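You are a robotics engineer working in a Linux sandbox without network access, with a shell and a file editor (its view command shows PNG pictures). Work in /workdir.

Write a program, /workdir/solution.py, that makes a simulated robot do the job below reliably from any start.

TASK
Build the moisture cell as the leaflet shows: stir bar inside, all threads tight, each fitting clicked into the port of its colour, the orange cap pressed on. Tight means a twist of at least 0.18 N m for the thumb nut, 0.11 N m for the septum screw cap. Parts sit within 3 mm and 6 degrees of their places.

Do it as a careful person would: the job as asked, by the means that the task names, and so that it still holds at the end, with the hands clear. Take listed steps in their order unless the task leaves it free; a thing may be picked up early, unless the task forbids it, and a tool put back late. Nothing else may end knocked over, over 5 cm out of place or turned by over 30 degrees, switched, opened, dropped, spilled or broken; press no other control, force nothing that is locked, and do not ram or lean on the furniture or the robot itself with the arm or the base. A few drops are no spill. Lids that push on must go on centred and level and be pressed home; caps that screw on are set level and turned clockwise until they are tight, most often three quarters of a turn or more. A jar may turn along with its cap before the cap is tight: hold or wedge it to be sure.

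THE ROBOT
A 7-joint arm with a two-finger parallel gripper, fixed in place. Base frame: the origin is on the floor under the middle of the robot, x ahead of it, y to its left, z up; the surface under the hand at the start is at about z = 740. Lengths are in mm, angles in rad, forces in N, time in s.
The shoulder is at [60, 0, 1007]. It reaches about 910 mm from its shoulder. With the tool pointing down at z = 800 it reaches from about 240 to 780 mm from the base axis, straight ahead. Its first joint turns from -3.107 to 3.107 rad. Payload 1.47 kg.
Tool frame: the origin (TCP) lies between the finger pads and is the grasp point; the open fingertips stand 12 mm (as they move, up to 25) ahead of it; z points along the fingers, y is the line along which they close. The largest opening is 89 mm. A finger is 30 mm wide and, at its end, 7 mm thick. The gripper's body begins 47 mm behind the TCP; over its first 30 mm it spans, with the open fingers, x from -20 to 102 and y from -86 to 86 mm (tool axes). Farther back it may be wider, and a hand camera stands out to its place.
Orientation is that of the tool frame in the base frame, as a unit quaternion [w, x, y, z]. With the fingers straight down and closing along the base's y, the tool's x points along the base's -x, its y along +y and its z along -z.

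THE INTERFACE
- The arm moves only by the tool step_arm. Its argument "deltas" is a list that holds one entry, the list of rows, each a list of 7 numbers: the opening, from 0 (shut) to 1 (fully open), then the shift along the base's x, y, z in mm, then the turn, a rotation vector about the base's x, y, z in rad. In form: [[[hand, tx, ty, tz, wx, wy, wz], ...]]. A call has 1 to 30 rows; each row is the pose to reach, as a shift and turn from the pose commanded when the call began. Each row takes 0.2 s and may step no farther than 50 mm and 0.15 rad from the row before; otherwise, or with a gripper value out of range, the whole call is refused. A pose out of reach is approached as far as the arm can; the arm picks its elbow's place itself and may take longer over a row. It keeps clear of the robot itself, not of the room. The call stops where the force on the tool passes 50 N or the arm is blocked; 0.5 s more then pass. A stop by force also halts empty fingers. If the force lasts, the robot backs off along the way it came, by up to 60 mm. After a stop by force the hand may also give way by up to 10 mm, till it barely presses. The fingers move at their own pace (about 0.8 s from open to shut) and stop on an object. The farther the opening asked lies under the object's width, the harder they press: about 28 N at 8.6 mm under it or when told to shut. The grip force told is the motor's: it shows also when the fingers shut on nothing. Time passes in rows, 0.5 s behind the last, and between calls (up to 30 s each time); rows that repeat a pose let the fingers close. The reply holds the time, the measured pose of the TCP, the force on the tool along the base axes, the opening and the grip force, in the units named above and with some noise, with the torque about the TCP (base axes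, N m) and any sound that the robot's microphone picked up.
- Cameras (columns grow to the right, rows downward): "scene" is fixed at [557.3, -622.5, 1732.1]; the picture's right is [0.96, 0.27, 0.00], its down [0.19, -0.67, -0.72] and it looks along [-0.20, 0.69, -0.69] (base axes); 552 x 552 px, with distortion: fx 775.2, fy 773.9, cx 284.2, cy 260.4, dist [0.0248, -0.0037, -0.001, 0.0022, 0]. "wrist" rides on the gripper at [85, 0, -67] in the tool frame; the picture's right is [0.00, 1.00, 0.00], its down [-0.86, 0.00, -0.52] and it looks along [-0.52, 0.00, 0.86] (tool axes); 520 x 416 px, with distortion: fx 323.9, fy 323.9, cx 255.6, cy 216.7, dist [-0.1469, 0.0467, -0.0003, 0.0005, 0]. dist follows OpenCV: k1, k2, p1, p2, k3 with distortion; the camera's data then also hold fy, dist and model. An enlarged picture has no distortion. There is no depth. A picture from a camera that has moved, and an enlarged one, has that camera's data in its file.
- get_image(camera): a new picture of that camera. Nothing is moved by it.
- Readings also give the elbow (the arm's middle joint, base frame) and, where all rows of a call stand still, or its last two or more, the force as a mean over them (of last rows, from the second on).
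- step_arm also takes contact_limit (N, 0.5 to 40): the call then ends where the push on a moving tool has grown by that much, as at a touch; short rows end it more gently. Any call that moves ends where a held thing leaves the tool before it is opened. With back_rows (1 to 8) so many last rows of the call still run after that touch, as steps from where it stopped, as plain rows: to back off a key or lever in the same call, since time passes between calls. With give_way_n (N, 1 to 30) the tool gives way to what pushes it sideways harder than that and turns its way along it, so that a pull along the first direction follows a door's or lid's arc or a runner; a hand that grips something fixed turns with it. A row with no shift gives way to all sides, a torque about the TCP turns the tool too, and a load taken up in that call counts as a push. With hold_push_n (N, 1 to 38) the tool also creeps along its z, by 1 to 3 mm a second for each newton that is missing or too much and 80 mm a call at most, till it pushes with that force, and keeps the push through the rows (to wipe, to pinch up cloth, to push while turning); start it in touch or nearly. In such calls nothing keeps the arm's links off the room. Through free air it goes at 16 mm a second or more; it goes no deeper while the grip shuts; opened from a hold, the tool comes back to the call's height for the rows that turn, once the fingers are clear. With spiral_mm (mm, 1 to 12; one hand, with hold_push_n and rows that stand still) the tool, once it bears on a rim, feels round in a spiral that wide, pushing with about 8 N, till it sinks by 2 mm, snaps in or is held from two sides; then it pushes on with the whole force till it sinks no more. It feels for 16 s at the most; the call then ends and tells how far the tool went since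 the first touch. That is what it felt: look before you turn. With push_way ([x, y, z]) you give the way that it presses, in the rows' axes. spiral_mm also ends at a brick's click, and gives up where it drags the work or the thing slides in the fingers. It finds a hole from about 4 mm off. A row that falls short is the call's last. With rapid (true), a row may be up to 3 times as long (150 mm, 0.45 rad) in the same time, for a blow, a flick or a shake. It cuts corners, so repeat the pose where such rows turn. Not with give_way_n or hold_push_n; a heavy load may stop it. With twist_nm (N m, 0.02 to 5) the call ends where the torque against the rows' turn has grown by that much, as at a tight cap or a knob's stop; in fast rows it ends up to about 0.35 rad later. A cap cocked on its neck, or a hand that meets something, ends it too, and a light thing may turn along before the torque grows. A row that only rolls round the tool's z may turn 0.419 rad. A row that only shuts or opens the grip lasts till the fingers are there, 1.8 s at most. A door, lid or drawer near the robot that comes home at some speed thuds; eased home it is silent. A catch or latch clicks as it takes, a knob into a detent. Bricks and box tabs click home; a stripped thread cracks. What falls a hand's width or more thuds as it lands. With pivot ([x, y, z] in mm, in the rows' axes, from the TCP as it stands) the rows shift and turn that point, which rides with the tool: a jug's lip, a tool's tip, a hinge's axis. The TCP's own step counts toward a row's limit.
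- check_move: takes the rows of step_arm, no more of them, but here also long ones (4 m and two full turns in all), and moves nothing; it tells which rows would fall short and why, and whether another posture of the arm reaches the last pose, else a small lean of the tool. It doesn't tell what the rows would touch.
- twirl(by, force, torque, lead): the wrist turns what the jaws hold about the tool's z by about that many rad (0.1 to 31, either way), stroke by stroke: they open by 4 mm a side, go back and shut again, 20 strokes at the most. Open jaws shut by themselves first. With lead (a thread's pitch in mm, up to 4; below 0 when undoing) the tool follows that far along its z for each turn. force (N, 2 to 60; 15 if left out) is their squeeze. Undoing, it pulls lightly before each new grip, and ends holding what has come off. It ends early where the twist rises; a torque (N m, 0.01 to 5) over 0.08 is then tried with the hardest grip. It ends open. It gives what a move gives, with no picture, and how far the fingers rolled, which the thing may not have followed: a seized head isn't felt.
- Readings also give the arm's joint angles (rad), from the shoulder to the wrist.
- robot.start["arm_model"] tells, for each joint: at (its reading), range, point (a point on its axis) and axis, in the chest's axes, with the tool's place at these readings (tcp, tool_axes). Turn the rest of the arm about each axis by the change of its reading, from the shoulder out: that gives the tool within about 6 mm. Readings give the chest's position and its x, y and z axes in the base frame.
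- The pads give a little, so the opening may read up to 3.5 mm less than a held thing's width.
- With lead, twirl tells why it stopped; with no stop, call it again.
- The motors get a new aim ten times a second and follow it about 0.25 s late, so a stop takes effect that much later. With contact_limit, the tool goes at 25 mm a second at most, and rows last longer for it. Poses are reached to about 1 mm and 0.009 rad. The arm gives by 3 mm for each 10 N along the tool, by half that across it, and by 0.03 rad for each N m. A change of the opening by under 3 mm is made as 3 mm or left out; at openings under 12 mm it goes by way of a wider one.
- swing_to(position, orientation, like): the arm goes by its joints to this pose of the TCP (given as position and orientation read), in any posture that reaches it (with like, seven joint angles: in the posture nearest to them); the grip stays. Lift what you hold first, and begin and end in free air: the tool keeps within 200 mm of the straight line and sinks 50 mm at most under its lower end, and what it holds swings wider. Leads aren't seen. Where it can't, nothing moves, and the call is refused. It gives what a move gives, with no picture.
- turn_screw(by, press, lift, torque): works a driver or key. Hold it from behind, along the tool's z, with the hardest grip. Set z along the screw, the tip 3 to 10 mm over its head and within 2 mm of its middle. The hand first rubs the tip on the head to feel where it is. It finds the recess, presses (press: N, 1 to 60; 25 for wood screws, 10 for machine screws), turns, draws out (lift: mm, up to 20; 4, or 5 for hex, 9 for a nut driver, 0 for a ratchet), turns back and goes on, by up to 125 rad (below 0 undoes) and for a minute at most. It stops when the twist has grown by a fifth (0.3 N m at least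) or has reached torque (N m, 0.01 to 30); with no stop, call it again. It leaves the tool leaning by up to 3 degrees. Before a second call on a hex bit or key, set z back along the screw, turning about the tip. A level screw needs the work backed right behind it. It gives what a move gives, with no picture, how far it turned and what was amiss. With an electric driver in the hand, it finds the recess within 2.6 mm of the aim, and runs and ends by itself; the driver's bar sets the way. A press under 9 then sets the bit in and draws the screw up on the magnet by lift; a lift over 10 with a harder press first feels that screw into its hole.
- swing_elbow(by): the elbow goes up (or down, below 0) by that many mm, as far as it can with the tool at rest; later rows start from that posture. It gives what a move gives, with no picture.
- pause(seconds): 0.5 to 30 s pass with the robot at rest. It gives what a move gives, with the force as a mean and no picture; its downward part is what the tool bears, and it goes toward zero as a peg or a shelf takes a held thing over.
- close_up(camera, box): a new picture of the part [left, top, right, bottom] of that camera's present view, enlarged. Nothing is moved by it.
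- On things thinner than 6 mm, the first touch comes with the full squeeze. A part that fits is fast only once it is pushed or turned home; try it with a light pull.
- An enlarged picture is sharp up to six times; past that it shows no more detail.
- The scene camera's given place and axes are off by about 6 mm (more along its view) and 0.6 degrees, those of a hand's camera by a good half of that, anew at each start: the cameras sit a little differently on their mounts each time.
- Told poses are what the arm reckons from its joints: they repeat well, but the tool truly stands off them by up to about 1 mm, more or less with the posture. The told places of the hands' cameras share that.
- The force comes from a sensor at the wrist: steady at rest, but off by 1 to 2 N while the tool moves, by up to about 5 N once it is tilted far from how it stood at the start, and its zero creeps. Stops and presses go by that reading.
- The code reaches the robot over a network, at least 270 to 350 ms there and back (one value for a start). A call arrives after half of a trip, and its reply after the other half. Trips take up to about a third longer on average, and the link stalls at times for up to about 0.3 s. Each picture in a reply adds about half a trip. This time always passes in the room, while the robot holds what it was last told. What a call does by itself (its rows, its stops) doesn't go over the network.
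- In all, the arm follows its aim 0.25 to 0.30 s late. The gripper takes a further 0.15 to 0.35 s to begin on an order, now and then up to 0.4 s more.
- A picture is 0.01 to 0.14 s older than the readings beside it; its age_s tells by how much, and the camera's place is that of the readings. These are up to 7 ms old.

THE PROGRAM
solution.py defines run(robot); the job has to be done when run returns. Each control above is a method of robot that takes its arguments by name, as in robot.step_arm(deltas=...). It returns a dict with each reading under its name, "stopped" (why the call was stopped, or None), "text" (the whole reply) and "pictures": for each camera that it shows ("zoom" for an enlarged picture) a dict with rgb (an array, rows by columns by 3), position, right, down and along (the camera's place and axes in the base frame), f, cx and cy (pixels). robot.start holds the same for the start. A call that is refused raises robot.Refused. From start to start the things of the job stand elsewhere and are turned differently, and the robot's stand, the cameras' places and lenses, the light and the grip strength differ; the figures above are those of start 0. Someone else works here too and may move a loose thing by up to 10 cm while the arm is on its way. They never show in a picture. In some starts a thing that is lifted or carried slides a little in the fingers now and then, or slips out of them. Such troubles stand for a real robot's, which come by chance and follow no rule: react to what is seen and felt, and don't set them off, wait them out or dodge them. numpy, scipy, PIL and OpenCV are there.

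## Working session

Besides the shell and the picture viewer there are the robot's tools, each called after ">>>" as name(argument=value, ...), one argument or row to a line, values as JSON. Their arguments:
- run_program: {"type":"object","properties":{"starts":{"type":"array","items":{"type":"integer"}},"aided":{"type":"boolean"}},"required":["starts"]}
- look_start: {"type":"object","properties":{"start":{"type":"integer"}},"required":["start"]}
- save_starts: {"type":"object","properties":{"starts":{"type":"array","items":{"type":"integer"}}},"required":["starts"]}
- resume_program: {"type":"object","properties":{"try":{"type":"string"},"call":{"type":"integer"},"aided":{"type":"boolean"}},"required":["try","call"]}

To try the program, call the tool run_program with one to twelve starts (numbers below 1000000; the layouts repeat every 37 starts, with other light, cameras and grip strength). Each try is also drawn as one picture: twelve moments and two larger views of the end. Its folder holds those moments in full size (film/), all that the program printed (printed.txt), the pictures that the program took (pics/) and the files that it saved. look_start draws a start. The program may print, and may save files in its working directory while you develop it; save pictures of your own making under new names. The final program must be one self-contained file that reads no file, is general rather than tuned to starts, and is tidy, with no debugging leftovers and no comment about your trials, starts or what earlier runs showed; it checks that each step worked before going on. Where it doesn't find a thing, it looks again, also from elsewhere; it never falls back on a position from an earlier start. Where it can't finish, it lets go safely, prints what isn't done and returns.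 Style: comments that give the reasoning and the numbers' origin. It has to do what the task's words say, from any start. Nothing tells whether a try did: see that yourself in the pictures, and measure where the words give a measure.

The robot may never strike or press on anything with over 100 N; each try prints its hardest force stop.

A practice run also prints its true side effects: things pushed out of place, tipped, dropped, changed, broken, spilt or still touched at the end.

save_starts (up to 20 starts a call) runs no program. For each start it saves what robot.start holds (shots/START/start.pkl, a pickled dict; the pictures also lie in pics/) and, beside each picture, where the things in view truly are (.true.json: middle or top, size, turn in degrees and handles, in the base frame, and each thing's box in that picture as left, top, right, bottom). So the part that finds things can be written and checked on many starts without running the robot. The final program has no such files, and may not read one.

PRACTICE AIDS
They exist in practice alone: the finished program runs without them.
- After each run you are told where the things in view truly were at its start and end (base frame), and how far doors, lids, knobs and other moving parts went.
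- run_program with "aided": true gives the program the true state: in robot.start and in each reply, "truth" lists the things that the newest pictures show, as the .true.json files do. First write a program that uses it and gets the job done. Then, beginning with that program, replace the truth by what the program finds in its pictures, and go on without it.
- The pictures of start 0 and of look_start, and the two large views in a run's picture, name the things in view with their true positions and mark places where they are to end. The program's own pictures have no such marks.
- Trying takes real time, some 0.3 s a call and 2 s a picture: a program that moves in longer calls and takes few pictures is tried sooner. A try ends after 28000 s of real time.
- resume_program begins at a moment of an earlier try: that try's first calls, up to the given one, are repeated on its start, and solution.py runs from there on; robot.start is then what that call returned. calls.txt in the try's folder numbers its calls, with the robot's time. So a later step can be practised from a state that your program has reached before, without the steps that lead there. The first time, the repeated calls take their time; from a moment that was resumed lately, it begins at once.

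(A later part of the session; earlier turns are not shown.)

```bash
cd /workdir && ls -la . src dev && cat src/10_geometry.py
```

```text
.:
total 44
drwxr-xr-x  9 agent agent 4096 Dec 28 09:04 .
drwxr-xr-x 22 root  root  4096 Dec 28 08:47 ..
drwxr-xr-x  2 agent agent 4096 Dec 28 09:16 dev
drwxr-xr-x  2 agent agent 4096 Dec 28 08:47 pics
drwxr-xr-x  6 agent agent 4096 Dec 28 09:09 runs
drwxr-xr-x 22 agent agent 4096 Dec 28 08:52 shots
-rw-r--r--  1 agent agent 5317 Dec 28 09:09 solution.py
drwxr-xr-x  2 agent agent 4096 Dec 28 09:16 src
drwxr-xr-x  3 agent agent 4096 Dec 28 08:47 start0
drwxr-xr-x  2 agent agent 4096 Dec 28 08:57 v

dev:
total 100
drwxr-xr-x 2 agent agent 4096 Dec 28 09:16 .
drwxr-xr-x 9 agent agent 4096 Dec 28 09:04 ..
-rw-r--r-- 1 agent agent 1161 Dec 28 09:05 P0.pkl
-rw-r--r-- 1 agent agent 1025 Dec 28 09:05 P1.pkl
-rw-r--r-- 1 agent agent  930 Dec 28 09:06 P2.pkl
-rw-r--r-- 1 agent agent  964 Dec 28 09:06 P3.pkl
-rw-r--r-- 1 agent agent 1462 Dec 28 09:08 bases.pkl
-rw-r--r-- 1 agent agent 1279 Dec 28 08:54 e1.py
-rw-r--r-- 1 agent agent 1138 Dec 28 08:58 e2.py
-rw-r--r-- 1 agent agent 2165 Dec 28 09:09 e3.py
-rw-r--r-- 1 agent agent  868 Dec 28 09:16 k1.py
-rw-r--r-- 1 agent agent  702 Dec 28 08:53 lay.py
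-rw-r--r-- 1 agent agent 2313 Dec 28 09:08 lay2.py
-rw-r--r-- 1 agent agent 1359 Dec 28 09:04 m1.py
-rw-r--r-- 1 agent agent 2254 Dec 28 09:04 m2.py
-rw-r--r-- 1 agent agent 1547 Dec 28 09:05 m2h.py
-rw-r--r-- 1 agent agent 3455 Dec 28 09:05 m3.py
-rw-r--r-- 1 agent agent  881 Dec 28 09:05 m4.py
-rw-r--r-- 1 agent agent  940 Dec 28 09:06 m5.py
-rw-r--r-- 1 agent agent 2820 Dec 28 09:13 m6.py
-rw-r--r-- 1 agent agent 1971 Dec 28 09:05 metro.py
-rw-r--r-- 1 agent agent  707 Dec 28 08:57 mont.py
-rw-r--r-- 1 agent agent 1002 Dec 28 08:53 rect.py
-rw-r--r-- 1 agent agent 1107 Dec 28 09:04 tools.py
-rw-r--r-- 1 agent agent 3152 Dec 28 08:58 x_lib.py

src:
total 48
drwxr-xr-x 2 agent agent  4096 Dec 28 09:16 .
drwxr-xr-x 9 agent agent  4096 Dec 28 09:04 ..
-rw-r--r-- 1 agent agent  7749 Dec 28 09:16 10_geometry.py
-rw-r--r-- 1 agent agent  9962 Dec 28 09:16 20_vision.py
-rw-r--r-- 1 agent agent  6339 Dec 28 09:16 30_kit.py
-rw-r--r-- 1 agent agent 11447 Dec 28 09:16 40_arm.py
import functools
import itertools
import math

import cv2
import numpy as np
from scipy import ndimage
from scipy.spatial.transform import Rotation

EX, EY, UP = np.eye(3)


# ---------------------------------------------------------------- geometry

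def unit(v):
    v = np.asarray(v, float)
    return v / np.maximum(np.linalg.norm(v, axis=-1, keepdims=True), 1e-12)


def norm(v):
    return float(np.linalg.norm(v))


def wrap(angle):
    return (angle + math.pi) % (2 * math.pi) - math.pi


def turn(rotvec):
    return cv2.Rodrigues(np.asarray(rotvec, float))[0]


def rotvec_of(R):
    return Rotation.from_matrix(R).as_rotvec()


def heading(angle):
    return np.array([math.cos(angle), math.sin(angle), 0.0])


def bearing(v):
    return math.atan2(v[1], v[0])


def angle_between(a, b):
    return math.atan2(norm(np.cross(a, b)), float(np.dot(a, b)))


def shortest_turn(a, b):
    """The smallest rotation that takes direction a to direction b."""
    return turn(unit(np.cross(a, b)) * angle_between(a, b))


class Pose:
    """A rigid placement: R holds the frame's axes as columns, p is its origin."""

    def __init__(self, p=(0, 0, 0), R=None):
        self.p = np.array(p, float)
        self.R = np.eye(3) if R is None else np.array(R, float)

    def __call__(self, points):
        return np.asarray(points, float) @ self.R.T + self.p

    def __mul__(self, other):
        return Pose(self(other.p), self.R @ other.R)

    def local(self, points):
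        return (np.asarray(points, float) - self.p) @ self.R

    def inverse(self):
        return Pose(-self.p @ self.R, self.R.T)

    def shifted(self, shift):
        return Pose(self.p + shift, self.R)

    def turned(self, R, about):
        return Pose(about + R @ (self.p - about), R @ self.R)

    @property
    def axis(self):
        return self.R[:, 2]

    @property
    def yaw(self):
        return bearing(self.R[:, 0])


def upright(p, yaw=0.0):
    return Pose(p, turn(UP * yaw))


class Lathe:
    """A solid of revolution about its z: outer and inner outlines as (height, radius), rising."""

    def __init__(self, outer, inner=None, at=(0, 0, 0), clear=False):
        self.outer = np.array(outer, float)
        self.inner = None if inner is None else np.array(inner, float)
        self.at = np.array(at, float)
        self.clear = clear
        self.low, self.high = self.outer[0, 0], self.outer[-1, 0]
        self.radius = self.outer[:, 1].max()

    def edges(self, eye, spacing):
        """Points and tangents of the rims and of the flanks that the eye sees edge-on."""
        eye = eye - self.at
        points, tangents = [], []
        for outline in (self.outer, self.inner):
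            for h, r in () if outline is None else outline:
                if r > 0:
                    n = int(np.clip(2 * math.pi * r / spacing, 12, 120))
                    a = (np.arange(n) + 0.5) * 2 * math.pi / n
                    points.append(np.column_stack([r * np.cos(a), r * np.sin(a), np.full(n, h)]))
                    tangents.append(np.column_stack([-np.sin(a), np.cos(a), np.zeros(n)]))
        for (h0, r0), (h1, r1) in zip(self.outer, self.outer[1:]):
            if h1 - h0 < 2.5:
                continue
            cosine = (r0 + (r1 - r0) / (h1 - h0) * (eye[2] - h0)) / max(math.hypot(*eye[:2]), 1e-6)
            if abs(cosine) < 1:
                n = int(np.clip((h1 - h0) / spacing, 2, 40))
                for side in (-1, 1):
                    out = heading(bearing(eye) + side * math.acos(cosine))
                    a, b = out * r0 + UP * h0, out * r1 + UP * h1
                    points.append(a + np.outer((np.arange(n) + 0.5) / n, b - a))
                    tangents.append(np.tile(unit(b - a), (n, 1)))
        return np.vstack(points) + self.at, np.vstack(tangents)

    def holds(self, points, margin):
        q = points - self.at
        h, r = q[..., 2], np.hypot(q[..., 0], q[..., 1])
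        inside = (h > self.low + margin) & (h < self.high - margin)
        inside &= r < np.interp(h, *self.outer.T) - margin
        if self.inner is not None:
            inside &= r > np.interp(h, *self.inner.T, left=-1, right=-1) + margin
        return inside

    def distance(self, points):
        """Distance to the stack of cylinders that enclose the outer outline."""
        q = points - self.at
        h, r = q[..., 2], np.hypot(q[..., 0], q[..., 1])
        best = np.inf
        for (h0, r0), (h1, r1) in zip(self.outer, self.outer[1:]):
            if h1 > h0:
                a, b = r - max(r0, r1), np.maximum(h0 - h, h - h1)
                best = np.minimum(best, np.hypot(np.maximum(a, 0), np.maximum(b, 0))
                                  + np.minimum(np.maximum(a, b), 0))
        return best

    def corners(self):
        r = self.radius
        return np.array(list(itertools.product((-r, r), (-r, r), (self.low, self.high)))) + self.at


class Block:
    """A box, given by its spans along x, y and z."""
    clear = False

    def __init__(self, x, y, z):
        self.spans = np.array([sorted(x), sorted(y), sorted(z)], float)
        self.middle = self.spans.mean(1)
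        self.half = (self.spans[:, 1] - self.spans[:, 0]) / 2

    def edges(self, eye, spacing):
        points, tangents = [], []
        for k in range(3):
            i, j = (k + 1) % 3, (k + 2) % 3
            n = int(min(2 * self.half[k] / spacing, 40))
            for a, b in itertools.product(self.spans[i], self.spans[j]):
                line = np.zeros((n, 3))
                line[:, k] = self.spans[k, 0] + (np.arange(n) + 0.5) / max(n, 1) * 2 * self.half[k]
                line[:, i], line[:, j] = a, b
                points.append(line)
                tangents.append(np.tile(np.eye(3)[k], (n, 1)))
        return np.vstack(points), np.vstack(tangents)

    def holds(self, points, margin):
        return (np.abs(points - self.middle) < self.half - margin).all(-1)

    def distance(self, points):
        d = np.abs(points - self.middle) - self.half
        return np.linalg.norm(np.maximum(d, 0), axis=-1) + np.minimum(d.max(-1), 0)

    def corners(self):
        return np.array(list(itertools.product(*self.spans)))


def hidden(points, eye, solids):
    """Which of the points an opaque solid hides from the eye (all in the solids' frame)."""
    rays = unit(eye - points)
    covered = np.zeros(len(points), bool)
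    for solid in solids:
        if solid.clear:
            continue
        # Walk each ray only over the stretch where it crosses the solid's bounding box.
        corners = solid.corners()
        with np.errstate(divide='ignore', invalid='ignore'):
            a, b = (corners[0] - points) / rays, (corners[-1] - points) / rays
        enter = np.maximum(np.nanmax(np.minimum(a, b), axis=1), 0.3)
        leave = np.minimum(np.nanmin(np.maximum(a, b), axis=1), np.linalg.norm(eye - points, axis=1))
        k = np.flatnonzero((leave > enter) & ~covered)
        if len(k):
            share = np.linspace(0, 1, 40) ** 1.5
            steps = enter[k, None] + (leave - enter)[k, None] * share
            covered[k] = solid.holds(points[k, None] + steps[..., None] * rays[k, None], 0.05).any(1)
    return covered


def outline(solids, pose, eye, spacing, screens=()):
    """The visible edge points and tangents of a thing, in its own frame.

    screens are other things that may stand in the way, as (solids, pose)."""
    own_eye = pose.local(eye)
    parts = [solid.edges(own_eye, spacing) for solid in solids]
    points, tangents = (np.vstack(column) for column in zip(*parts))
    keep = ~hidden(points, own_eye, solids)
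    for other, place in screens:
        keep &= ~hidden(place.local(pose(points)), place.local(eye), other)
    return points[keep], tangents[keep]
```

```bash
cd /workdir && cat src/20_vision.py src/30_kit.py
```

```text
# ---------------------------------------------------------------- pictures and model fitting

class View:
    """One picture with its camera; `mount` corrects the told place of that camera."""

    def __init__(self, picture, mount=None):
        self.rgb = np.asarray(picture['rgb'], np.float32)
        self.size = np.array(self.rgb.shape[1::-1])
        self.focal = np.array([picture['f'], picture.get('fy', picture['f'])])
        self.centre = np.array([picture['cx'], picture['cy']])
        self.lens = np.array(picture.get('dist', np.zeros(5)), float)
        axes = np.column_stack([picture['right'], picture['down'], picture['along']])
        self.told = Pose(picture['position'], Rotation.from_matrix(axes).as_matrix())
        self.camera = self.told if mount is None else self.told * mount
        self.screens = []
        self.slopes = {}
        self.tool = None

    @property
    def eye(self):
        return self.camera.p

    def project(self, points, camera=None):
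        q = (camera or self.camera).local(points)
        depth = np.maximum(q[..., 2], 1e-3)
        x, y = np.clip(q[..., 0] / depth, -1.6, 1.6), np.clip(q[..., 1] / depth, -1.6, 1.6)
        k1, k2, p1, p2, k3 = self.lens
        r2 = x * x + y * y
        radial = 1 + r2 * (k1 + r2 * (k2 + r2 * k3))
        bent = np.stack([x * radial + 2 * p1 * x * y + p2 * (r2 + 2 * x * x),
                         y * radial + p1 * (r2 + 2 * y * y) + 2 * p2 * x * y], -1)
        return bent * self.focal + self.centre

    def at_height(self, pixel, z):
        """Where the ray through a pixel meets the level z."""
        K = np.array([[self.focal[0], 0, self.centre[0]], [0, self.focal[1], self.centre[1]], [0, 0, 1]])
        x, y = cv2.undistortPoints(np.array([[pixel]], float), K, self.lens)[0, 0]
        ray = self.camera.R @ [x, y, 1]
        return self.eye + ray * (z - self.eye[2]) / ray[2]

    def scale(self, point):
        """Pixels per mm at a point."""
        return self.focal[0] / max(self.camera.local(point)[2], 1.0)

    def shows(self, pixels, border=2):
        return ((pixels >= border) & (pixels < self.size - 1 - border)).all(-1)

    def sample(self, pixels, image=None):
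        grid = np.asarray(pixels, np.float32).reshape(len(pixels), -1, 2)
        values = cv2.remap(self.rgb if image is None else image, grid, None, cv2.INTER_LINEAR,
                           borderMode=cv2.BORDER_REPLICATE)
        return values.reshape(*np.shape(pixels)[:-1], -1)

    def normals(self, points, tangents):
        """Pixels of edge points and the unit normals of the edges there."""
        pixels = self.project(points)
        along = unit(self.project(points + 0.1 * tangents) - pixels)
        return pixels, np.column_stack([-along[:, 1], along[:, 0]])


def toned(rgb):
    """Square-root tone scale: edges between two dark faces count nearly as much as bright ones."""
    return np.sqrt(np.maximum(rgb, 0) + 12) * 22


def find_edges(view, pixels, normals, reach):
    """The strongest near colour step along each normal: its offset in pixels and its height."""
    steps = np.arange(-math.ceil(reach) - 4, math.ceil(reach) + 4.1, 0.5)
    along = normals[:, ::-1] * [1, -1]
    line = pixels[:, None] + steps[None, :, None] * normals[:, None]
    profile = toned(sum(view.sample(line + k * along[:, None]) for k in (-2, -1, 0, 1, 2)) / 5)
    slope = ndimage.gaussian_filter1d(profile, 2.0, axis=1, order=1, mode='nearest')
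    strength = np.sqrt((slope ** 2).mean(-1)) * 6
    mid, before, after = strength[:, 1:-1], strength[:, :-2], strength[:, 2:]
    offsets = steps[1:-1]
    peak = (mid >= before) & (mid > after) & (np.abs(offsets) <= reach)
    best = np.argmax(peak * np.sqrt(mid) * np.exp(-(offsets / reach) ** 2), axis=1)
    k = np.arange(len(best))
    a, b, c = before[k, best], mid[k, best], after[k, best]
    fine = np.clip(0.25 * (a - c) / np.minimum(a - 2 * b + c, -1e-6), -0.25, 0.25)
    return offsets[best] + fine, b * peak[k, best]


def match_edges(view, solids, pose, reach_mm):
    """Pairs the visible model edges with the picture's: own points, found pixels, normals, weights."""
    scale = view.scale(pose.p)
    points, tangents = outline(solids, pose, view.eye, max(0.9, 4 / scale), view.screens)
    pixels, normals = view.normals(pose(points), tangents @ pose.R.T)
    keep = view.shows(pixels, 4)
    points, pixels, normals = points[keep], pixels[keep], normals[keep]
    if not len(points):
        return points, pixels, normals, np.zeros(0)
    offsets, strength = find_edges(view, pixels, normals, max(reach_mm * scale, 1.8))
    # Grain gives steps of about 3 on this tone scale; true edges give 10 and more.
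    return points, pixels + offsets[:, None] * normals, normals, np.clip((strength - 4) / 14, 0, 1)


def solve(misfit, x, weights, softness, stiffness):
    """Gauss-Newton with Cauchy weights; `stiffness` ties each unknown weakly to zero."""
    for _ in range(4):
        r = misfit(x)
        J = np.column_stack([(misfit(x + 1e-4 * e) - r) / 1e-4 for e in np.eye(len(x))])
        w = weights / (1 + (r / softness) ** 2)
        A = J.T @ (J * w[:, None]) + np.diag(stiffness)
        x = x - np.linalg.solve(A, J.T @ (w * r) + stiffness * x)
    return x


def nudged(pose, freedom, x, about):
    """The pose after moving by x along the freedoms: rows of (shift in mm, turn in rad about `about`)."""
    move = x @ freedom
    return pose.turned(turn(move[3:]), about).shifted(move[:3])


def freedoms(shifts=(), turns=()):
    """Turns are scaled to 1/30 rad a unit, so that a unit moves a part's edge by about 1 mm."""
    return np.array([[*s, 0, 0, 0] for s in shifts] + [[0, 0, 0, *np.divide(t, 30)] for t in turns], float)


def middle_of(solids):
    corners = np.vstack([solid.corners() for solid in solids])
    return (corners.min(0) + corners.max(0)) / 2


def fit(views, solids, pose, freedom, reaches=(1.5, 0.8, 0.4, 0.3), stiffness=0.002):
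    """Moves a model along its freedoms till its edges lie on those of the pictures.

    Gives the pose and the share of the model's edges that the pictures bear out."""
    start, about = pose, pose(middle_of(solids))
    x = np.zeros(len(freedom))
    stiffness = np.broadcast_to(stiffness, x.shape)
    for reach in reaches:
        pairs = [match_edges(view, solids, pose, reach) for view in views]
        weights = np.concatenate([pair[3] for pair in pairs])
        if weights.sum() < 6:
            return start, 0.0
        scales = [view.scale(about) for view in views]

        def misfit(y):
            moved = nudged(start, freedom, y, about)
            return np.concatenate([((view.project(moved(points)) - found) * normals).sum(1) / scale
                                   for view, scale, (points, found, normals, _) in zip(views, scales, pairs)])

        pixel = np.concatenate([np.full(len(pair[3]), 1 / scale) for pair, scale in zip(pairs, scales)])
        x = solve(misfit, x, weights, np.maximum(reach / 3, 0.5 * pixel), stiffness)
        pose = nudged(start, freedom, x, about)
    close = np.abs(misfit(x)) < np.maximum(0.25, 0.9 * pixel)
    return pose, float((close * np.minimum(weights * 3, 1)).mean())


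def slope_maps(view, shrink):
    """For eight directions, how clearly (0 to 1) an edge with that normal passes each pixel."""
    if shrink not in view.slopes:
        small = cv2.resize(view.rgb, None, fx=1 / shrink, fy=1 / shrink, interpolation=cv2.INTER_AREA)
        smooth = cv2.GaussianBlur(toned(small), (0, 0), 0.9)
        gx, gy = (cv2.Sobel(smooth, cv2.CV_32F, dx, 1 - dx) / 3 for dx in (1, 0))
        raw = [np.sqrt(((gx * math.cos(a) + gy * math.sin(a)) ** 2).mean(-1))
               for a in np.arange(8) * math.pi / 8]
        # Taking off the crosswise slope discounts print, grain and edges that run another way.
        clean = [np.maximum(raw[k] - raw[(k + 4) % 8] - 1, 0) for k in range(8)]
        view.slopes[shrink] = np.array([m / (m + 9) for m in clean], np.float32)
    return view.slopes[shrink]


def sweep(view, solids, pose, radius, grain=0.5):
    """Slides a model's outline over a picture, up to `radius` mm either way in steps of about `grain`.

    Gives the best shift in pixels and its score, the mean clearness of the edges under the outline."""
    scale = view.scale(pose(middle_of(solids)))
    shrink = max(1, int(scale * grain + 0.3))
    maps = slope_maps(view, shrink)
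    points, tangents = outline(solids, pose, view.eye, max(1.5, 2.5 * shrink / scale), view.screens)
    if len(points) < 8:
        return np.zeros(2), 0.0
    pixels, normals = view.normals(pose(points), tangents @ pose.R.T)
    n = math.ceil(radius * scale / shrink)
    seen = view.shows(pixels)
    if seen.mean() < 0.4:
        return np.zeros(2), 0.0
    cells = np.round((pixels[seen] + 0.5) / shrink - 0.5).astype(int)
    ways = np.round(np.arctan2(normals[seen, 1], normals[seen, 0]) * 8 / math.pi).astype(int) % 8
    total = np.zeros((2 * n + 1, 2 * n + 1), np.float32)
    height, width = maps.shape[1:]
    for (u, v), way in zip(cells.tolist(), ways.tolist()):
        left, top = max(u - n, 0), max(v - n, 0)
        patch = maps[way, top:min(v + n + 1, height), left:min(u + n + 1, width)]
        top, left = top - v + n, left - u + n
        total[top:top + patch.shape[0], left:left + patch.shape[1]] += patch
    v, u = np.unravel_index(np.argmax(total), total.shape)
    return np.array([u - n, v - n], float) * shrink, float(total[v, u]) / len(cells)


def search(view, solids, poses, radius, grain=0.5):
    """The best of some poses after sliding each on its level, and its score."""
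    best, best_score = poses[0], 0.0
    for pose in poses:
        shift, score = sweep(view, solids, pose, radius, grain)
        if score > best_score:
            middle = pose(middle_of(solids))
            best = pose.shifted(view.at_height(view.project(middle) + shift, middle[2]) - middle)
            best_score = score
    return best, best_score


# ---------------------------------------------------------------- the kit
# Sizes are in mm, measured on the parts in calibrated close-ups. A part's z is its axis and
# its origin the middle of the end that is lowest in the finished cell.

class Kind:
    """A sort of thing: its solids, and its skin as bands of (colour, (h, r), (h, r))."""

    def __init__(self, name, solids, skin=(), grip=None, rests=('upright',)):
        self.name, self.solids, self.skin = name, solids, skin
        self.grip = grip  # (width, lowest, highest) of the stretch that the pads may take
        self.rests = rests  # how it can lie on the bench, the usual way first
        corners = np.vstack([solid.corners() for solid in solids])
        self.middle = middle_of(solids)
        self.height = corners[:, 2].max()
        self.radius = np.abs(corners[:, :2]).max()
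        self.reach = np.linalg.norm(corners - self.middle, axis=1).max()


class Thing:
    """One object in the room; its pose is None while its place is unknown."""

    def __init__(self, kind, pose=None):
        self.kind, self.pose = kind, pose
        self.fitted = False

    @property
    def middle(self):
        return self.pose(self.kind.middle)


def mark(h, r, x=0.0, y=0.0):
    """A circle that shows in pictures but hides nothing: the rim of a hole."""
    return Lathe([(h, r)], at=(x, y, 0), clear=True)


def stand(name, half_length, height, hole, hole_places):
    solids = [Block((-half_length, half_length), (-28, 28), (0, 3)),
              Block((-half_length, half_length), (-20, 20), (3, height))]
    return Kind(name, solids + [mark(height, hole, x) for x in hole_places])


def fitting(name, colour, tail=0.0, tail_radius=0.0, nub=False):
    """A ribbed head (16 across, 34 long) over a plug with a black ring, and a tail under that."""
    shape = [(0, 3.3), (2, 5), (9, 5), (11, 5), (16, 5), (16, 8.05), (49, 8.05), (50, 7.1)]
    shape = [(h + tail, r) for h, r in shape + ([(50, 4), (56, 4)] if nub else [])]
    if tail:
        shape = [(0, tail_radius), (tail, tail_radius)] + shape
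    skin = [(colour, (tail + 18, 8.05), (tail + 48, 8.05)), (colour, (tail + 50, 6.5), (tail + 50, 5))]
    rests = ('upright', 'lying') if tail else ('lying', 'upright', 'inverted')
    return Kind(name, [Lathe(shape)], skin, (16.1, tail + 16, tail + 49), rests)


STUDS = [np.array([x, 20.0, 0.0]) for x in (-64, 64)]
BASE_TOP, STUD_SHOULDER, STUD_TOP = 35.0, 110.0, 129.2
BASE_MARKS = [Lathe([(BASE_TOP, 33.9), (45.5, 33.9)], [(BASE_TOP, 28.9), (43.5, 28.9), (45.5, 30.9)])] + [
    Lathe([(BASE_TOP, 5.95), (STUD_SHOULDER, 5.95), (STUD_SHOULDER, 2.95), (STUD_TOP - 1, 2.95), (STUD_TOP, 2)],
          at=stud) for stud in STUDS]
BASE = Kind('base', [Block((-85, 85), (-60, 60), (0, BASE_TOP - 0.5)), Block((-101, 101), (-10, 10), (0, 3))]
            + BASE_MARKS)

# The five ports stand on a circle of 28 mm, counter-clockwise from the side of the stud holes.
LID_TOP, PORT_TOP, NECK_TOP = 10.0, 18.0, 28.0
PORTS = {colour: heading(math.radians(90 + 72 * k)) * 28
         for k, colour in enumerate(('orange', 'black', 'green', 'yellow', 'blue'))}
LID = Kind('lid', [Block((-78, 78), (-50, 50), (0, LID_TOP)),
                   Lathe([(LID_TOP, 8), (NECK_TOP - 1, 8), (NECK_TOP, 7)], [(NECK_TOP - 1.2, 4.25), (NECK_TOP, 5.6)])]
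           + [Lathe([(LID_TOP, 8.35), (PORT_TOP, 8.35)], [(PORT_TOP - 1.5, 5.05), (PORT_TOP, 6.65)], port)
              for port in PORTS.values()]
           + [mark(LID_TOP, 3.5, *stud[:2]) for stud in STUDS], grip=(16, PORT_TOP, NECK_TOP))

ANY_WAY = ('upright', 'inverted', 'lying')
GLASS = Kind('glass cell', [Lathe([(0, 27), (16, 27), (34, 42), (44.7, 42), (72, 42)], [(72, 38.5)], clear=True)],
             grip=(84, 34, 72))
BAR = Kind('stir bar', [Lathe([(0, 1.8), (1.2, 3.2), (3.5, 4), (21.5, 4), (23.8, 3.2), (25, 1.8)])],
           [('white', (3, 4), (22, 4))], (8, 3, 22), ('lying',))
RING = Kind('seal ring', [Lathe([(0, 46.5), (12, 46.5)], [(0, 43), (9, 43), (9, 38), (12, 38)])],
            [('brick', (12, 40), (12, 45))], (10, 0, 12))
NUT = Kind('thumb nut', [Lathe([(0, 7.75), (5, 7.75), (5, 13.05), (16, 13.05)], [(0, 3.3), (16, 3.3)])],
           [('black', (6, 13.05), (15, 13.05)), ('black', (16, 11.5), (16, 5)), ('black', (5, 9), (5, 12))],
           (26.2, 5, 16), ANY_WAY)
SEPTUM = Kind('septum', [Lathe([(0, 3.5), (0.7, 4.2), (8, 4.2), (8, 7.5), (16, 7.5), (17, 6.5)])],
              [('red', (9, 7.5), (15, 7.5)), ('red', (17, 5.5), (17, 1)), ('red', (1, 4.2), (7, 4.2))],
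              (15, 8, 16), ANY_WAY)
SCREW_CAP = Kind('septum screw cap', [Lathe([(0, 12), (20.5, 12)], [(0, 8.5), (18, 8.5), (18, 4), (20.5, 4)])],
                 [('grey', (2, 12), (19, 12)), ('grey', (20.5, 11), (20.5, 5.5)), ('black', (20.5, 2), (20.5, 0.5))],
                 (24.2, 0, 20.5), ANY_WAY)
TUBE = Kind('drying tube', [Lathe([(0, 3.3), (2, 5), (9, 5), (11, 5), (16, 5), (16, 10.5), (32, 10.5), (66, 10.35)])],
            [('orange', (17.5, 10.5), (30.5, 10.5)), ('pale', (35, 10.35), (63, 10.35))],
            (20.8, 16, 66), ('lying', 'upright', 'inverted'))
SIEVE = Kind('sieve cartridge', [Lathe([(0.8, 8), (5.8, 8), (51.8, 8), (56.8, 8)])],
             [('tan', (8, 8), (50, 8)), ('tan', (56.8, 6.5), (56.8, 1))], (16, 1, 57), ('upright', 'lying'))
CAP = Kind('orange cap', [Lathe([(0, 13.5), (25, 13.5)])],
           [('orange', (2, 13.5), (23, 13.5)), ('orange', (25, 12), (25, 1))], (27, 0, 25), ANY_WAY)
STOPPER = fitting('port stopper', 'yellow')
ELECTRODE = fitting('electrode', 'black', 36, 3, nub=True)
DRAIN = fitting('drain tube', 'green', 36, 2)
DOSER = fitting('dosing tip', 'blue', 36, 2)

RACK_TOP = 64.0
RACK = stand('rack', 81, RACK_TOP, 8, ())
RACK_SLOTS = (-50, 0, 50)
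STANDS = [stand('tube stand', 66, 28, 5.65, (-30, 30)), stand('sieve stand', 28.5, 26, 8.75, (0,)),
          stand('septum stand', 56, 14, 4.8, (-25, 25))]

# The leaflet is a board 420 wide whose top leans 145 back at a height of 265; its origin is the
# middle of its foot. As an obstacle it is a flight of steps that encloses the board and its prop.
LEAFLET_LEAN = math.atan2(145, 265)
LEAFLET_FACE = [Block((-210.5, 210.5), (0, 1), (0, 302))]
LEAFLET = Kind('leaflet', [Block((-212, 212), (h * math.tan(LEAFLET_LEAN) - 2, 192), (0, h + 19))
                           for h in range(0, 265, 19)])
```

```bash
cd /workdir && cat src/40_arm.py dev/tools.py dev/mont.py dev/lay2.py
```

```text
# ---------------------------------------------------------------- the arm

FULL_OPEN = 89.0


class Trouble(Exception):
    """A step went wrong in a way that a fresh attempt may mend."""


def tips_ahead(width):
    """How far the fingertips stand ahead of the TCP: they swing on 55 mm links, from 12 to 25."""
    return math.sqrt(55 ** 2 - (width / 2 - 8.9) ** 2) - 30


def tool_down(p, yaw, pitch=0.0):
    """Fingers down, the camera's side towards `yaw`; a pitch swings the fingers towards that side."""
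    return Pose(p, np.column_stack([heading(yaw), heading(yaw - math.pi / 2), -UP]) @ turn(EY * pitch))


def finger_solids(width):
    tip = tips_ahead(width)
    return [block for side in (-1, 1) for block in (
        Block((-16.5, 16.5), (side * width / 2, side * (width / 2 + 9)), (tip - 45, tip)),
        Block((-16.5, 16.5), (side * (width / 2 + 6), side * (width / 2 + 22)), (tip - 62, tip - 8)))]


def lattice(x, y, z, spacing):
    """Points on the faces of a box."""
    axes = [np.linspace(a, b, max(2, math.ceil(abs(b - a) / spacing) + 1)) for a, b in (x, y, z)]
    points = np.array(list(itertools.product(*axes)))
    return points[((points == points[0]) | (points == points[-1])).any(1)]


# Body, camera, camera bracket and the box on the far side, in tool axes.
HAND_BODY = np.vstack([lattice((-21, 21), (-50, 50), (-85, -47), 13), lattice((-34, 34), (-50, 50), (-155, -95), 20),
                       lattice((68, 108), (-15, 15), (-100, -54), 13), lattice((35, 68), (-7, 7), (-140, -100), 14),
                       lattice((-64, -30), (-21, 21), (-137, -82), 14)])


@functools.cache
def hand_points(width):
    """Points on the hand at an opening (whole mm), each with the room that it needs round it."""
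    tip, points, room = tips_ahead(width), [], []
    for rise in (0, 3, 7, 12, 18, 25, 33, 42, 52, 61):
        # A finger is 7 mm thick at its end and thickens towards its joint; its corners are rounded.
        half = 12.5 if rise == 0 else 15.5
        ring = lattice((-half, half), (width / 2, width / 2 + 7 + 0.42 * rise), (0, 0), 4.5)[::2]
        ring = ring[(np.abs(ring[:, 0]) == half) | (ring[:, 1] == ring[0, 1]) | (ring[:, 1] == ring[-1, 1])
                    | (rise == 0)]
        points.append(ring + UP * (tip - rise))
        room.append(np.full(len(ring), 0.5 + 0.05 * rise))
    joint, elbow = np.array([0, width / 2 + 33, tip - 61]), np.array([0, 58 + 0.33 * width, -52 - 0.3 * width])
    link = np.array([joint + (elbow - joint) * t + EX * x for t in np.linspace(0, 1, 4) for x in (-8, 8)])
    finger = np.vstack(points + [link])
    room = np.concatenate(room + [np.full(len(link), 7.0)])
    return (np.vstack([finger, finger * [1, -1, 1], HAND_BODY]),
            np.concatenate([room, room, np.full(len(HAND_BODY), 7.0)]))


class Linkage:
    """The arm's joints as robot.start describes them; all methods take many postures at once."""

    def __init__(self, start):
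        model, chest = start['arm_model'], np.array(start['chest position'])
        self.at = np.array(model['at'])
        self.low, self.high = np.array(model['range']).T
        self.points, self.axes = np.array(model['point']) + chest, unit(model['axis'])
        self.tool = Pose(model['tcp'] + chest, Rotation.from_matrix(np.transpose(model['tool_axes'])).as_matrix())
        self.shoulder = self.points[1]
        # Past these bends the hand would come near the forearm.
        self.low[5], self.high[5] = max(self.low[5], -1.5), min(self.high[5], 2.3)

    def forward(self, q):
        """Tool axes and places, and the joints' points and axes."""
        R, p = np.tile(np.eye(3), (len(q), 1, 1)), np.zeros((len(q), 3))
        points, axes = [], []
        for k, (point, axis) in enumerate(zip(self.points, self.axes)):
            points.append(R @ point + p)
            axes.append(R @ axis)
            K, a = np.cross(np.eye(3), axis), (q[:, k] - self.at[k])[:, None, None]
            R = R @ (np.eye(3) + np.sin(a) * K + (1 - np.cos(a)) * (K @ K))
            p = points[-1] - R @ point
        return R @ self.tool.R, R @ self.tool.p + p, np.stack(points, 1), np.stack(axes, 1)

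    def inverse(self, poses, seed=None):
        """Elbow-up postures for tool poses, and how awkward each is (infinite if out of reach)."""
        want_R, want_p = np.array([pose.R for pose in poses]), np.array([pose.p for pose in poses])
        if seed is None:
            wrist = want_p - 240 * want_R[:, :, 2] - self.shoulder
            q = np.tile([0, 0, 0, 1.7, 0, 1.3, 0.0], (len(poses), 1))
            q[:, 0] = np.arctan2(wrist[:, 1], wrist[:, 0])
            # Roll the hand as it would be rolled after standing the wanted pose upright.
            level = [shortest_turn(pose.axis, -UP) @ pose.R[:, 0] for pose in poses]
            q[:, 6] = wrap(q[:, 0] - [bearing(x) for x in level])
            q[:, 5] -= 1.2 * (want_R[:, :2, 2] * unit(wrist[:, :2])).sum(1)
        else:
            q = np.tile(np.array(seed, float), (len(poses), 1))
        for k in range(45):
            q = np.clip(q, self.low + 0.06, self.high - 0.06)
            R, p, points, axes = self.forward(q)
            # Lengths count in units of 300 mm, to weigh about as much as angles.
            miss = np.hstack([(want_p - p) / 300, Rotation.from_matrix(want_R @ R.transpose(0, 2, 1)).as_rotvec()])
            J = np.concatenate([np.cross(axes, p[:, None] - points) / 300, axes], 2).transpose(0, 2, 1)
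            wish = (np.maximum(self.low + 0.35 - q, 0) - np.maximum(q - self.high + 0.35, 0)) * 0.8
            if seed is None:
                wish[:, 2] -= 0.25 * q[:, 2]
            wish *= k < 35
            grown = J @ J.transpose(0, 2, 1) + np.eye(6) * (0.02 if k < 12 else 0.001)
            step = wish + (J.transpose(0, 2, 1) @ np.linalg.solve(grown, miss[..., None] - J @ wish[..., None]))[..., 0]
            q = q + step * np.minimum(1, 0.4 / np.maximum(np.abs(step).max(1, keepdims=True), 1e-9))
        room = np.minimum(q - self.low, self.high - q).min(1)
        weakest = np.linalg.svd(J, compute_uv=False)[:, -1]
        awkward = (8 * np.maximum(0.4 - room, 0) + 25 * np.maximum(0.22 - weakest, 0) + 0.3 * q[:, 2] ** 2
                   + 0.2 * q[:, 4] ** 2)
        return q, np.where((np.abs(miss).max(1) < 1e-3) & (room > 0.05) & (q[:, 3] > 0.6), awkward, np.inf)

    def pose(self, q):
        R, p, _, _ = self.forward(np.array([q]))
        return Pose(p[0], R[0])

    def limbs(self, q):
        """Balls that enclose the wrist, the forearm and the elbow: centres and radii."""
        R, p, points, _ = (a[0] for a in self.forward(np.array([q])))
        wrist = [p - R[:, 2] * back for back in (170, 210, 250)]
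        forearm = np.linspace(points[5], points[3], 8)
        return np.vstack([wrist, forearm]), np.array([52] * 3 + [62, 62] + [75] * 6)


class Arm:
    """The robot's controls in terms of poses."""

    def __init__(self, robot):
        self.robot, self.reading = robot, robot.start
        self.linkage = Linkage(robot.start)
        self.opening = min(FULL_OPEN, self.reading['width'] + 0.5)
        self.lens = View(robot.start['pictures']['wrist'])
        self.camera_in_tool = self.linkage.tool.inverse() * self.lens.told
        self.mount = Pose()
        self.heard = ''

    def call(self, control, **arguments):
        try:
            reply = getattr(self.robot, control)(**arguments)
        except self.robot.Refused as refusal:
            raise Trouble(f'{control} was refused: {refusal}') from refusal
        if 'position' in reply:
            self.reading = reply
        self.heard += ' '.join(line for line in reply['text'].splitlines() if line.startswith('sound'))
        return reply

    @property
    def pose(self):
        w, x, y, z = self.reading['orientation']
        return Pose(self.reading['position'], Rotation.from_quat([x, y, z, w]).as_matrix())

    @property
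    def posture(self):
        return np.array(self.reading['joint angles'])

    @property
    def width(self):
        return self.reading['width']

    @property
    def force(self):
        return np.array(self.reading.get('mean force', self.reading['wrist_force']))

    def rows(self, steps, **options):
        """Runs rows of (shift, turn) from the commanded pose; gives why it stopped, or None."""
        hand = self.opening / FULL_OPEN
        return self.call('step_arm', deltas=[[[hand, *map(float, step)] for step in steps]], **options)['stopped']

    def shift(self, shift, rotvec=(0, 0, 0), stride=30.0, **options):
        """A straight move by so much, `stride` mm a row."""
        move = np.concatenate([shift, rotvec])
        count = max(1, math.ceil(norm(shift) / stride), math.ceil(norm(rotvec) / 0.12))
        for first in range(0, count, 30):
            stopped = self.rows([move * (k + 1) / count for k in range(min(30, count - first))], **options)
            if stopped:
                return stopped
        return None

    def move(self, pose, stride=30.0, **options):
        now = self.pose
        return self.shift(pose.p - now.p, rotvec_of(pose.R @ now.R.T), stride, **options)

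    def settle(self, pose, point=(0, 0, 0), within=0.4):
        """Nudges the tool till a point that rides with it stands over its place.

        The joints stick by up to a millimetre, but the reading shows where they stopped."""
        for attempt in range(6):
            miss = pose(point) - self.pose(point)
            if norm(miss[:2]) < within + 0.05 * attempt and abs(miss[2]) < 0.8:
                break
            self.shift(miss * 0.8)

    def grip(self, opening):
        self.opening = float(np.clip(opening, 0, FULL_OPEN))
        self.rows(np.zeros((2, 6)))

    def swing(self, q):
        pose = self.linkage.pose(q)
        x, y, z, w = Rotation.from_matrix(pose.R).as_quat().tolist()
        return self.call('swing_to', position=pose.p.tolist(), orientation=[w, x, y, z], like=q.tolist())['stopped']

    def camera_at(self, tool):
        return tool * self.camera_in_tool * self.mount

    def viewpoint(self, point, distance, yaw, pitch=0.0):
        """The tool pose that has a point on the camera's axis, at a distance."""
        camera = self.camera_at(tool_down((0, 0, 0), yaw, pitch))
        return tool_down(point - camera.axis * distance - camera.p, yaw, pitch)

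    def look(self, points=None, border=0.0):
        """A picture of the hand camera, enlarged to frame some points with a border (mm) if given."""
        if points is None:
            picture = self.call('get_image', camera='wrist')['pictures']['wrist']
        else:
            camera, size = self.camera_at(self.pose), self.lens.size
            pixels = self.lens.project(np.atleast_2d(points), camera)
            pad = border * self.lens.focal[0] / max(camera.local(np.atleast_2d(points))[:, 2].mean(), 50)
            # Beyond six times an enlargement shows no more detail.
            half = size / 2 * np.clip(((np.ptp(pixels, axis=0) + 2 * pad) / size).max(), 1 / 6, 1)
            centre = np.clip((pixels.min(0) + pixels.max(0)) / 2, half, size - half)
            box = np.round([*(centre - half), *(centre + half)]).astype(int).tolist()
            picture = self.call('close_up', camera='wrist', box=box)['pictures']['zoom']
        view = View(picture, self.mount)
        view.tool = view.told * self.camera_in_tool.inverse()
        view.screens = [(finger_solids(self.width), view.tool)]
        return view
import pickle, sys, glob, json, os, time
def load_src(g, upto='99'):
    for f in sorted(glob.glob('/workdir/src/*.py')):
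        if os.path.basename(f)[:2]<=upto: exec(compile(open(f).read(),f,'exec'),g)
import numpy as np, cv2
np.set_printoptions(precision=2, suppress=True, linewidth=200)
def pk(f): return pickle.load(open(f,'rb'))
def draw(g, view, things, k=1, spacing=0.8, im=None, col=(0,255,0)):
    if im is None: im=cv2.resize(view.rgb[...,::-1].clip(0,255).astype(np.uint8),None,fx=k,fy=k,interpolation=cv2.INTER_CUBIC)
    for solids,pose in things:
        P,T=g['outline'](solids,pose,view.eye,spacing,view.screens)
        for u in view.project(pose(P)):
            u=(u+0.5)*k-0.5
            cv2.circle(im,(int(u[0]*8),int(u[1]*8)),6,col,-1,cv2.LINE_AA,3)
    return im
def grid(ims,cols,out):
    H=max(i.shape[0] for i in ims); W=max(i.shape[1] for i in ims)
    ims=[cv2.copyMakeBorder(i,0,H-i.shape[0],0,W-i.shape[1],0) for i in ims]
    while len(ims)%cols: ims.append(np.zeros_like(ims[0]))
    cv2.imwrite(out,np.vstack([np.hstack(ims[i:i+cols]) for i in range(0,len(ims),cols)]))
import sys, cv2, numpy as np, os
out=sys.argv[1]; cols=int(sys.argv[2]); args=sys.argv[3:]
sc=1.0
if args[0].startswith('x'): sc=float(args[0][1:]); args=args[1:]
ims=[]
for f in args:
    im=cv2.imread(f)
    if im is None: continue
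    if sc!=1: im=cv2.resize(im,None,fx=sc,fy=sc,interpolation=cv2.INTER_AREA if sc<1 else cv2.INTER_CUBIC)
    cv2.putText(im,os.path.basename(f)[:-4],(4,14),0,0.5,(0,255,255),1); ims.append(im)
H=max(i.shape[0] for i in ims); W=max(i.shape[1] for i in ims)
ims=[cv2.copyMakeBorder(i,0,H-i.shape[0],0,W-i.shape[1],0) for i in ims]
while len(ims)%cols: ims.append(np.zeros_like(ims[0]))
cv2.imwrite(out,np.vstack([np.hstack(ims[i:i+cols]) for i in range(0,len(ims),cols)]))
from tools import *
load_src(globals(),'20')
RINGS=[Lathe([(35,34),(45.5,34)],[(35,29),(45.5,29)])]
BASE=[Block((-85,85),(-60,60),(0,34))]+RINGS+[Lathe([(35,6),(110,6),(110,3),(129,3)],at=(s*64,20,0)) for s in (-1,1)]
out={};ims=[]
for i in range(20):
    s=pk(f'/workdir/shots/{i}/start.pkl'); v=View(s['pictures']['scene'])
    rgb=cv2.GaussianBlur(v.rgb,(0,0),0.7); g=rgb/np.median(rgb.reshape(-1,3),0)
    blue=((g[...,2]>1.45*g[...,0])&(g[...,2]>1.25*g[...,1])).astype(np.uint8)
    n,lab,st,ce=cv2.connectedComponentsWithStats(cv2.dilate(blue,np.ones((3,3))))
    best=(None,0);t=time.time()
    for k in range(1,n):
        p=v.at_height(ce[k],780); size=max(st[k,2:4])/v.scale(p)
        if 50<size<100:
            r=search(v,BASE,[upright([p[0],p[1],740],a) for a in np.radians(np.arange(0,360,5))],8)
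            if r[1]>best[1]:best=r
    pose,q=fit([v],BASE,best[0],freedoms([EX,EY],[UP]),(5,3,2))
    T=json.load(open(f'/workdir/shots/{i}/pics/000_scene.true.json'))['things']
    # scene camera error: from the lid's truth is unknown here, keep raw
    out[i]=pose.p,pose.yaw
    print(i,pose.p[:2],round(np.degrees(pose.yaw)),round(best[1],2),round(q,2),'robot in base frame',pose.local([60,0,740])[:2],round(time.time()-t,1))
    ims.append((pose,T))
pickle.dump(out,open('bases.pkl','wb'))
im=np.full((900,1400,3),255,np.uint8); f=lambda p:(int(700+p[0]),int(400-p[1]))
cv2.rectangle(im,f((-85,60)),f((85,-60)),(0,0,0),1)
C={'glass cell':('G',(160,160,0)),'cell stir bar':('b',(90,90,90)),'seal ring':('R',(0,60,200)),'cell lid':('L',(0,0,0)),'septum':('s',(0,0,255)),'sieve cartridge':('V',(60,140,180)),'thumb nut':('n',(0,0,0)),'septum screw cap':('c',(150,0,150)),'platinum electrode':('E',(0,0,0)),'dosing tip':('D',(255,0,0)),'drain tube':('T',(0,160,0)),'port stopper':('Y',(0,200,200)),'drying tube':('O',(0,120,255)),'drying tube cap':('o',(0,120,255)),'septum stand':('#',(200,150,150)),'sieve stand':('#',(200,150,150)),'moisture cell leaflet':('LEAF',(0,0,0))}
for pose,T in ims:
    for t in T:
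        a,c=C[t['name']]; u=f(pose.local(t['centre'])); cv2.putText(im,a,(u[0]-5,u[1]+5),0,.5,c,2)
        if 'leaf' in t['name']: print(pose.local(t['centre']),t['yaw']-np.degrees(pose.yaw))
    cv2.circle(im,f(pose.local([60,0,740])),6,(0,0,255),-1)
cv2.imwrite('/workdir/v/a.png',im)
```

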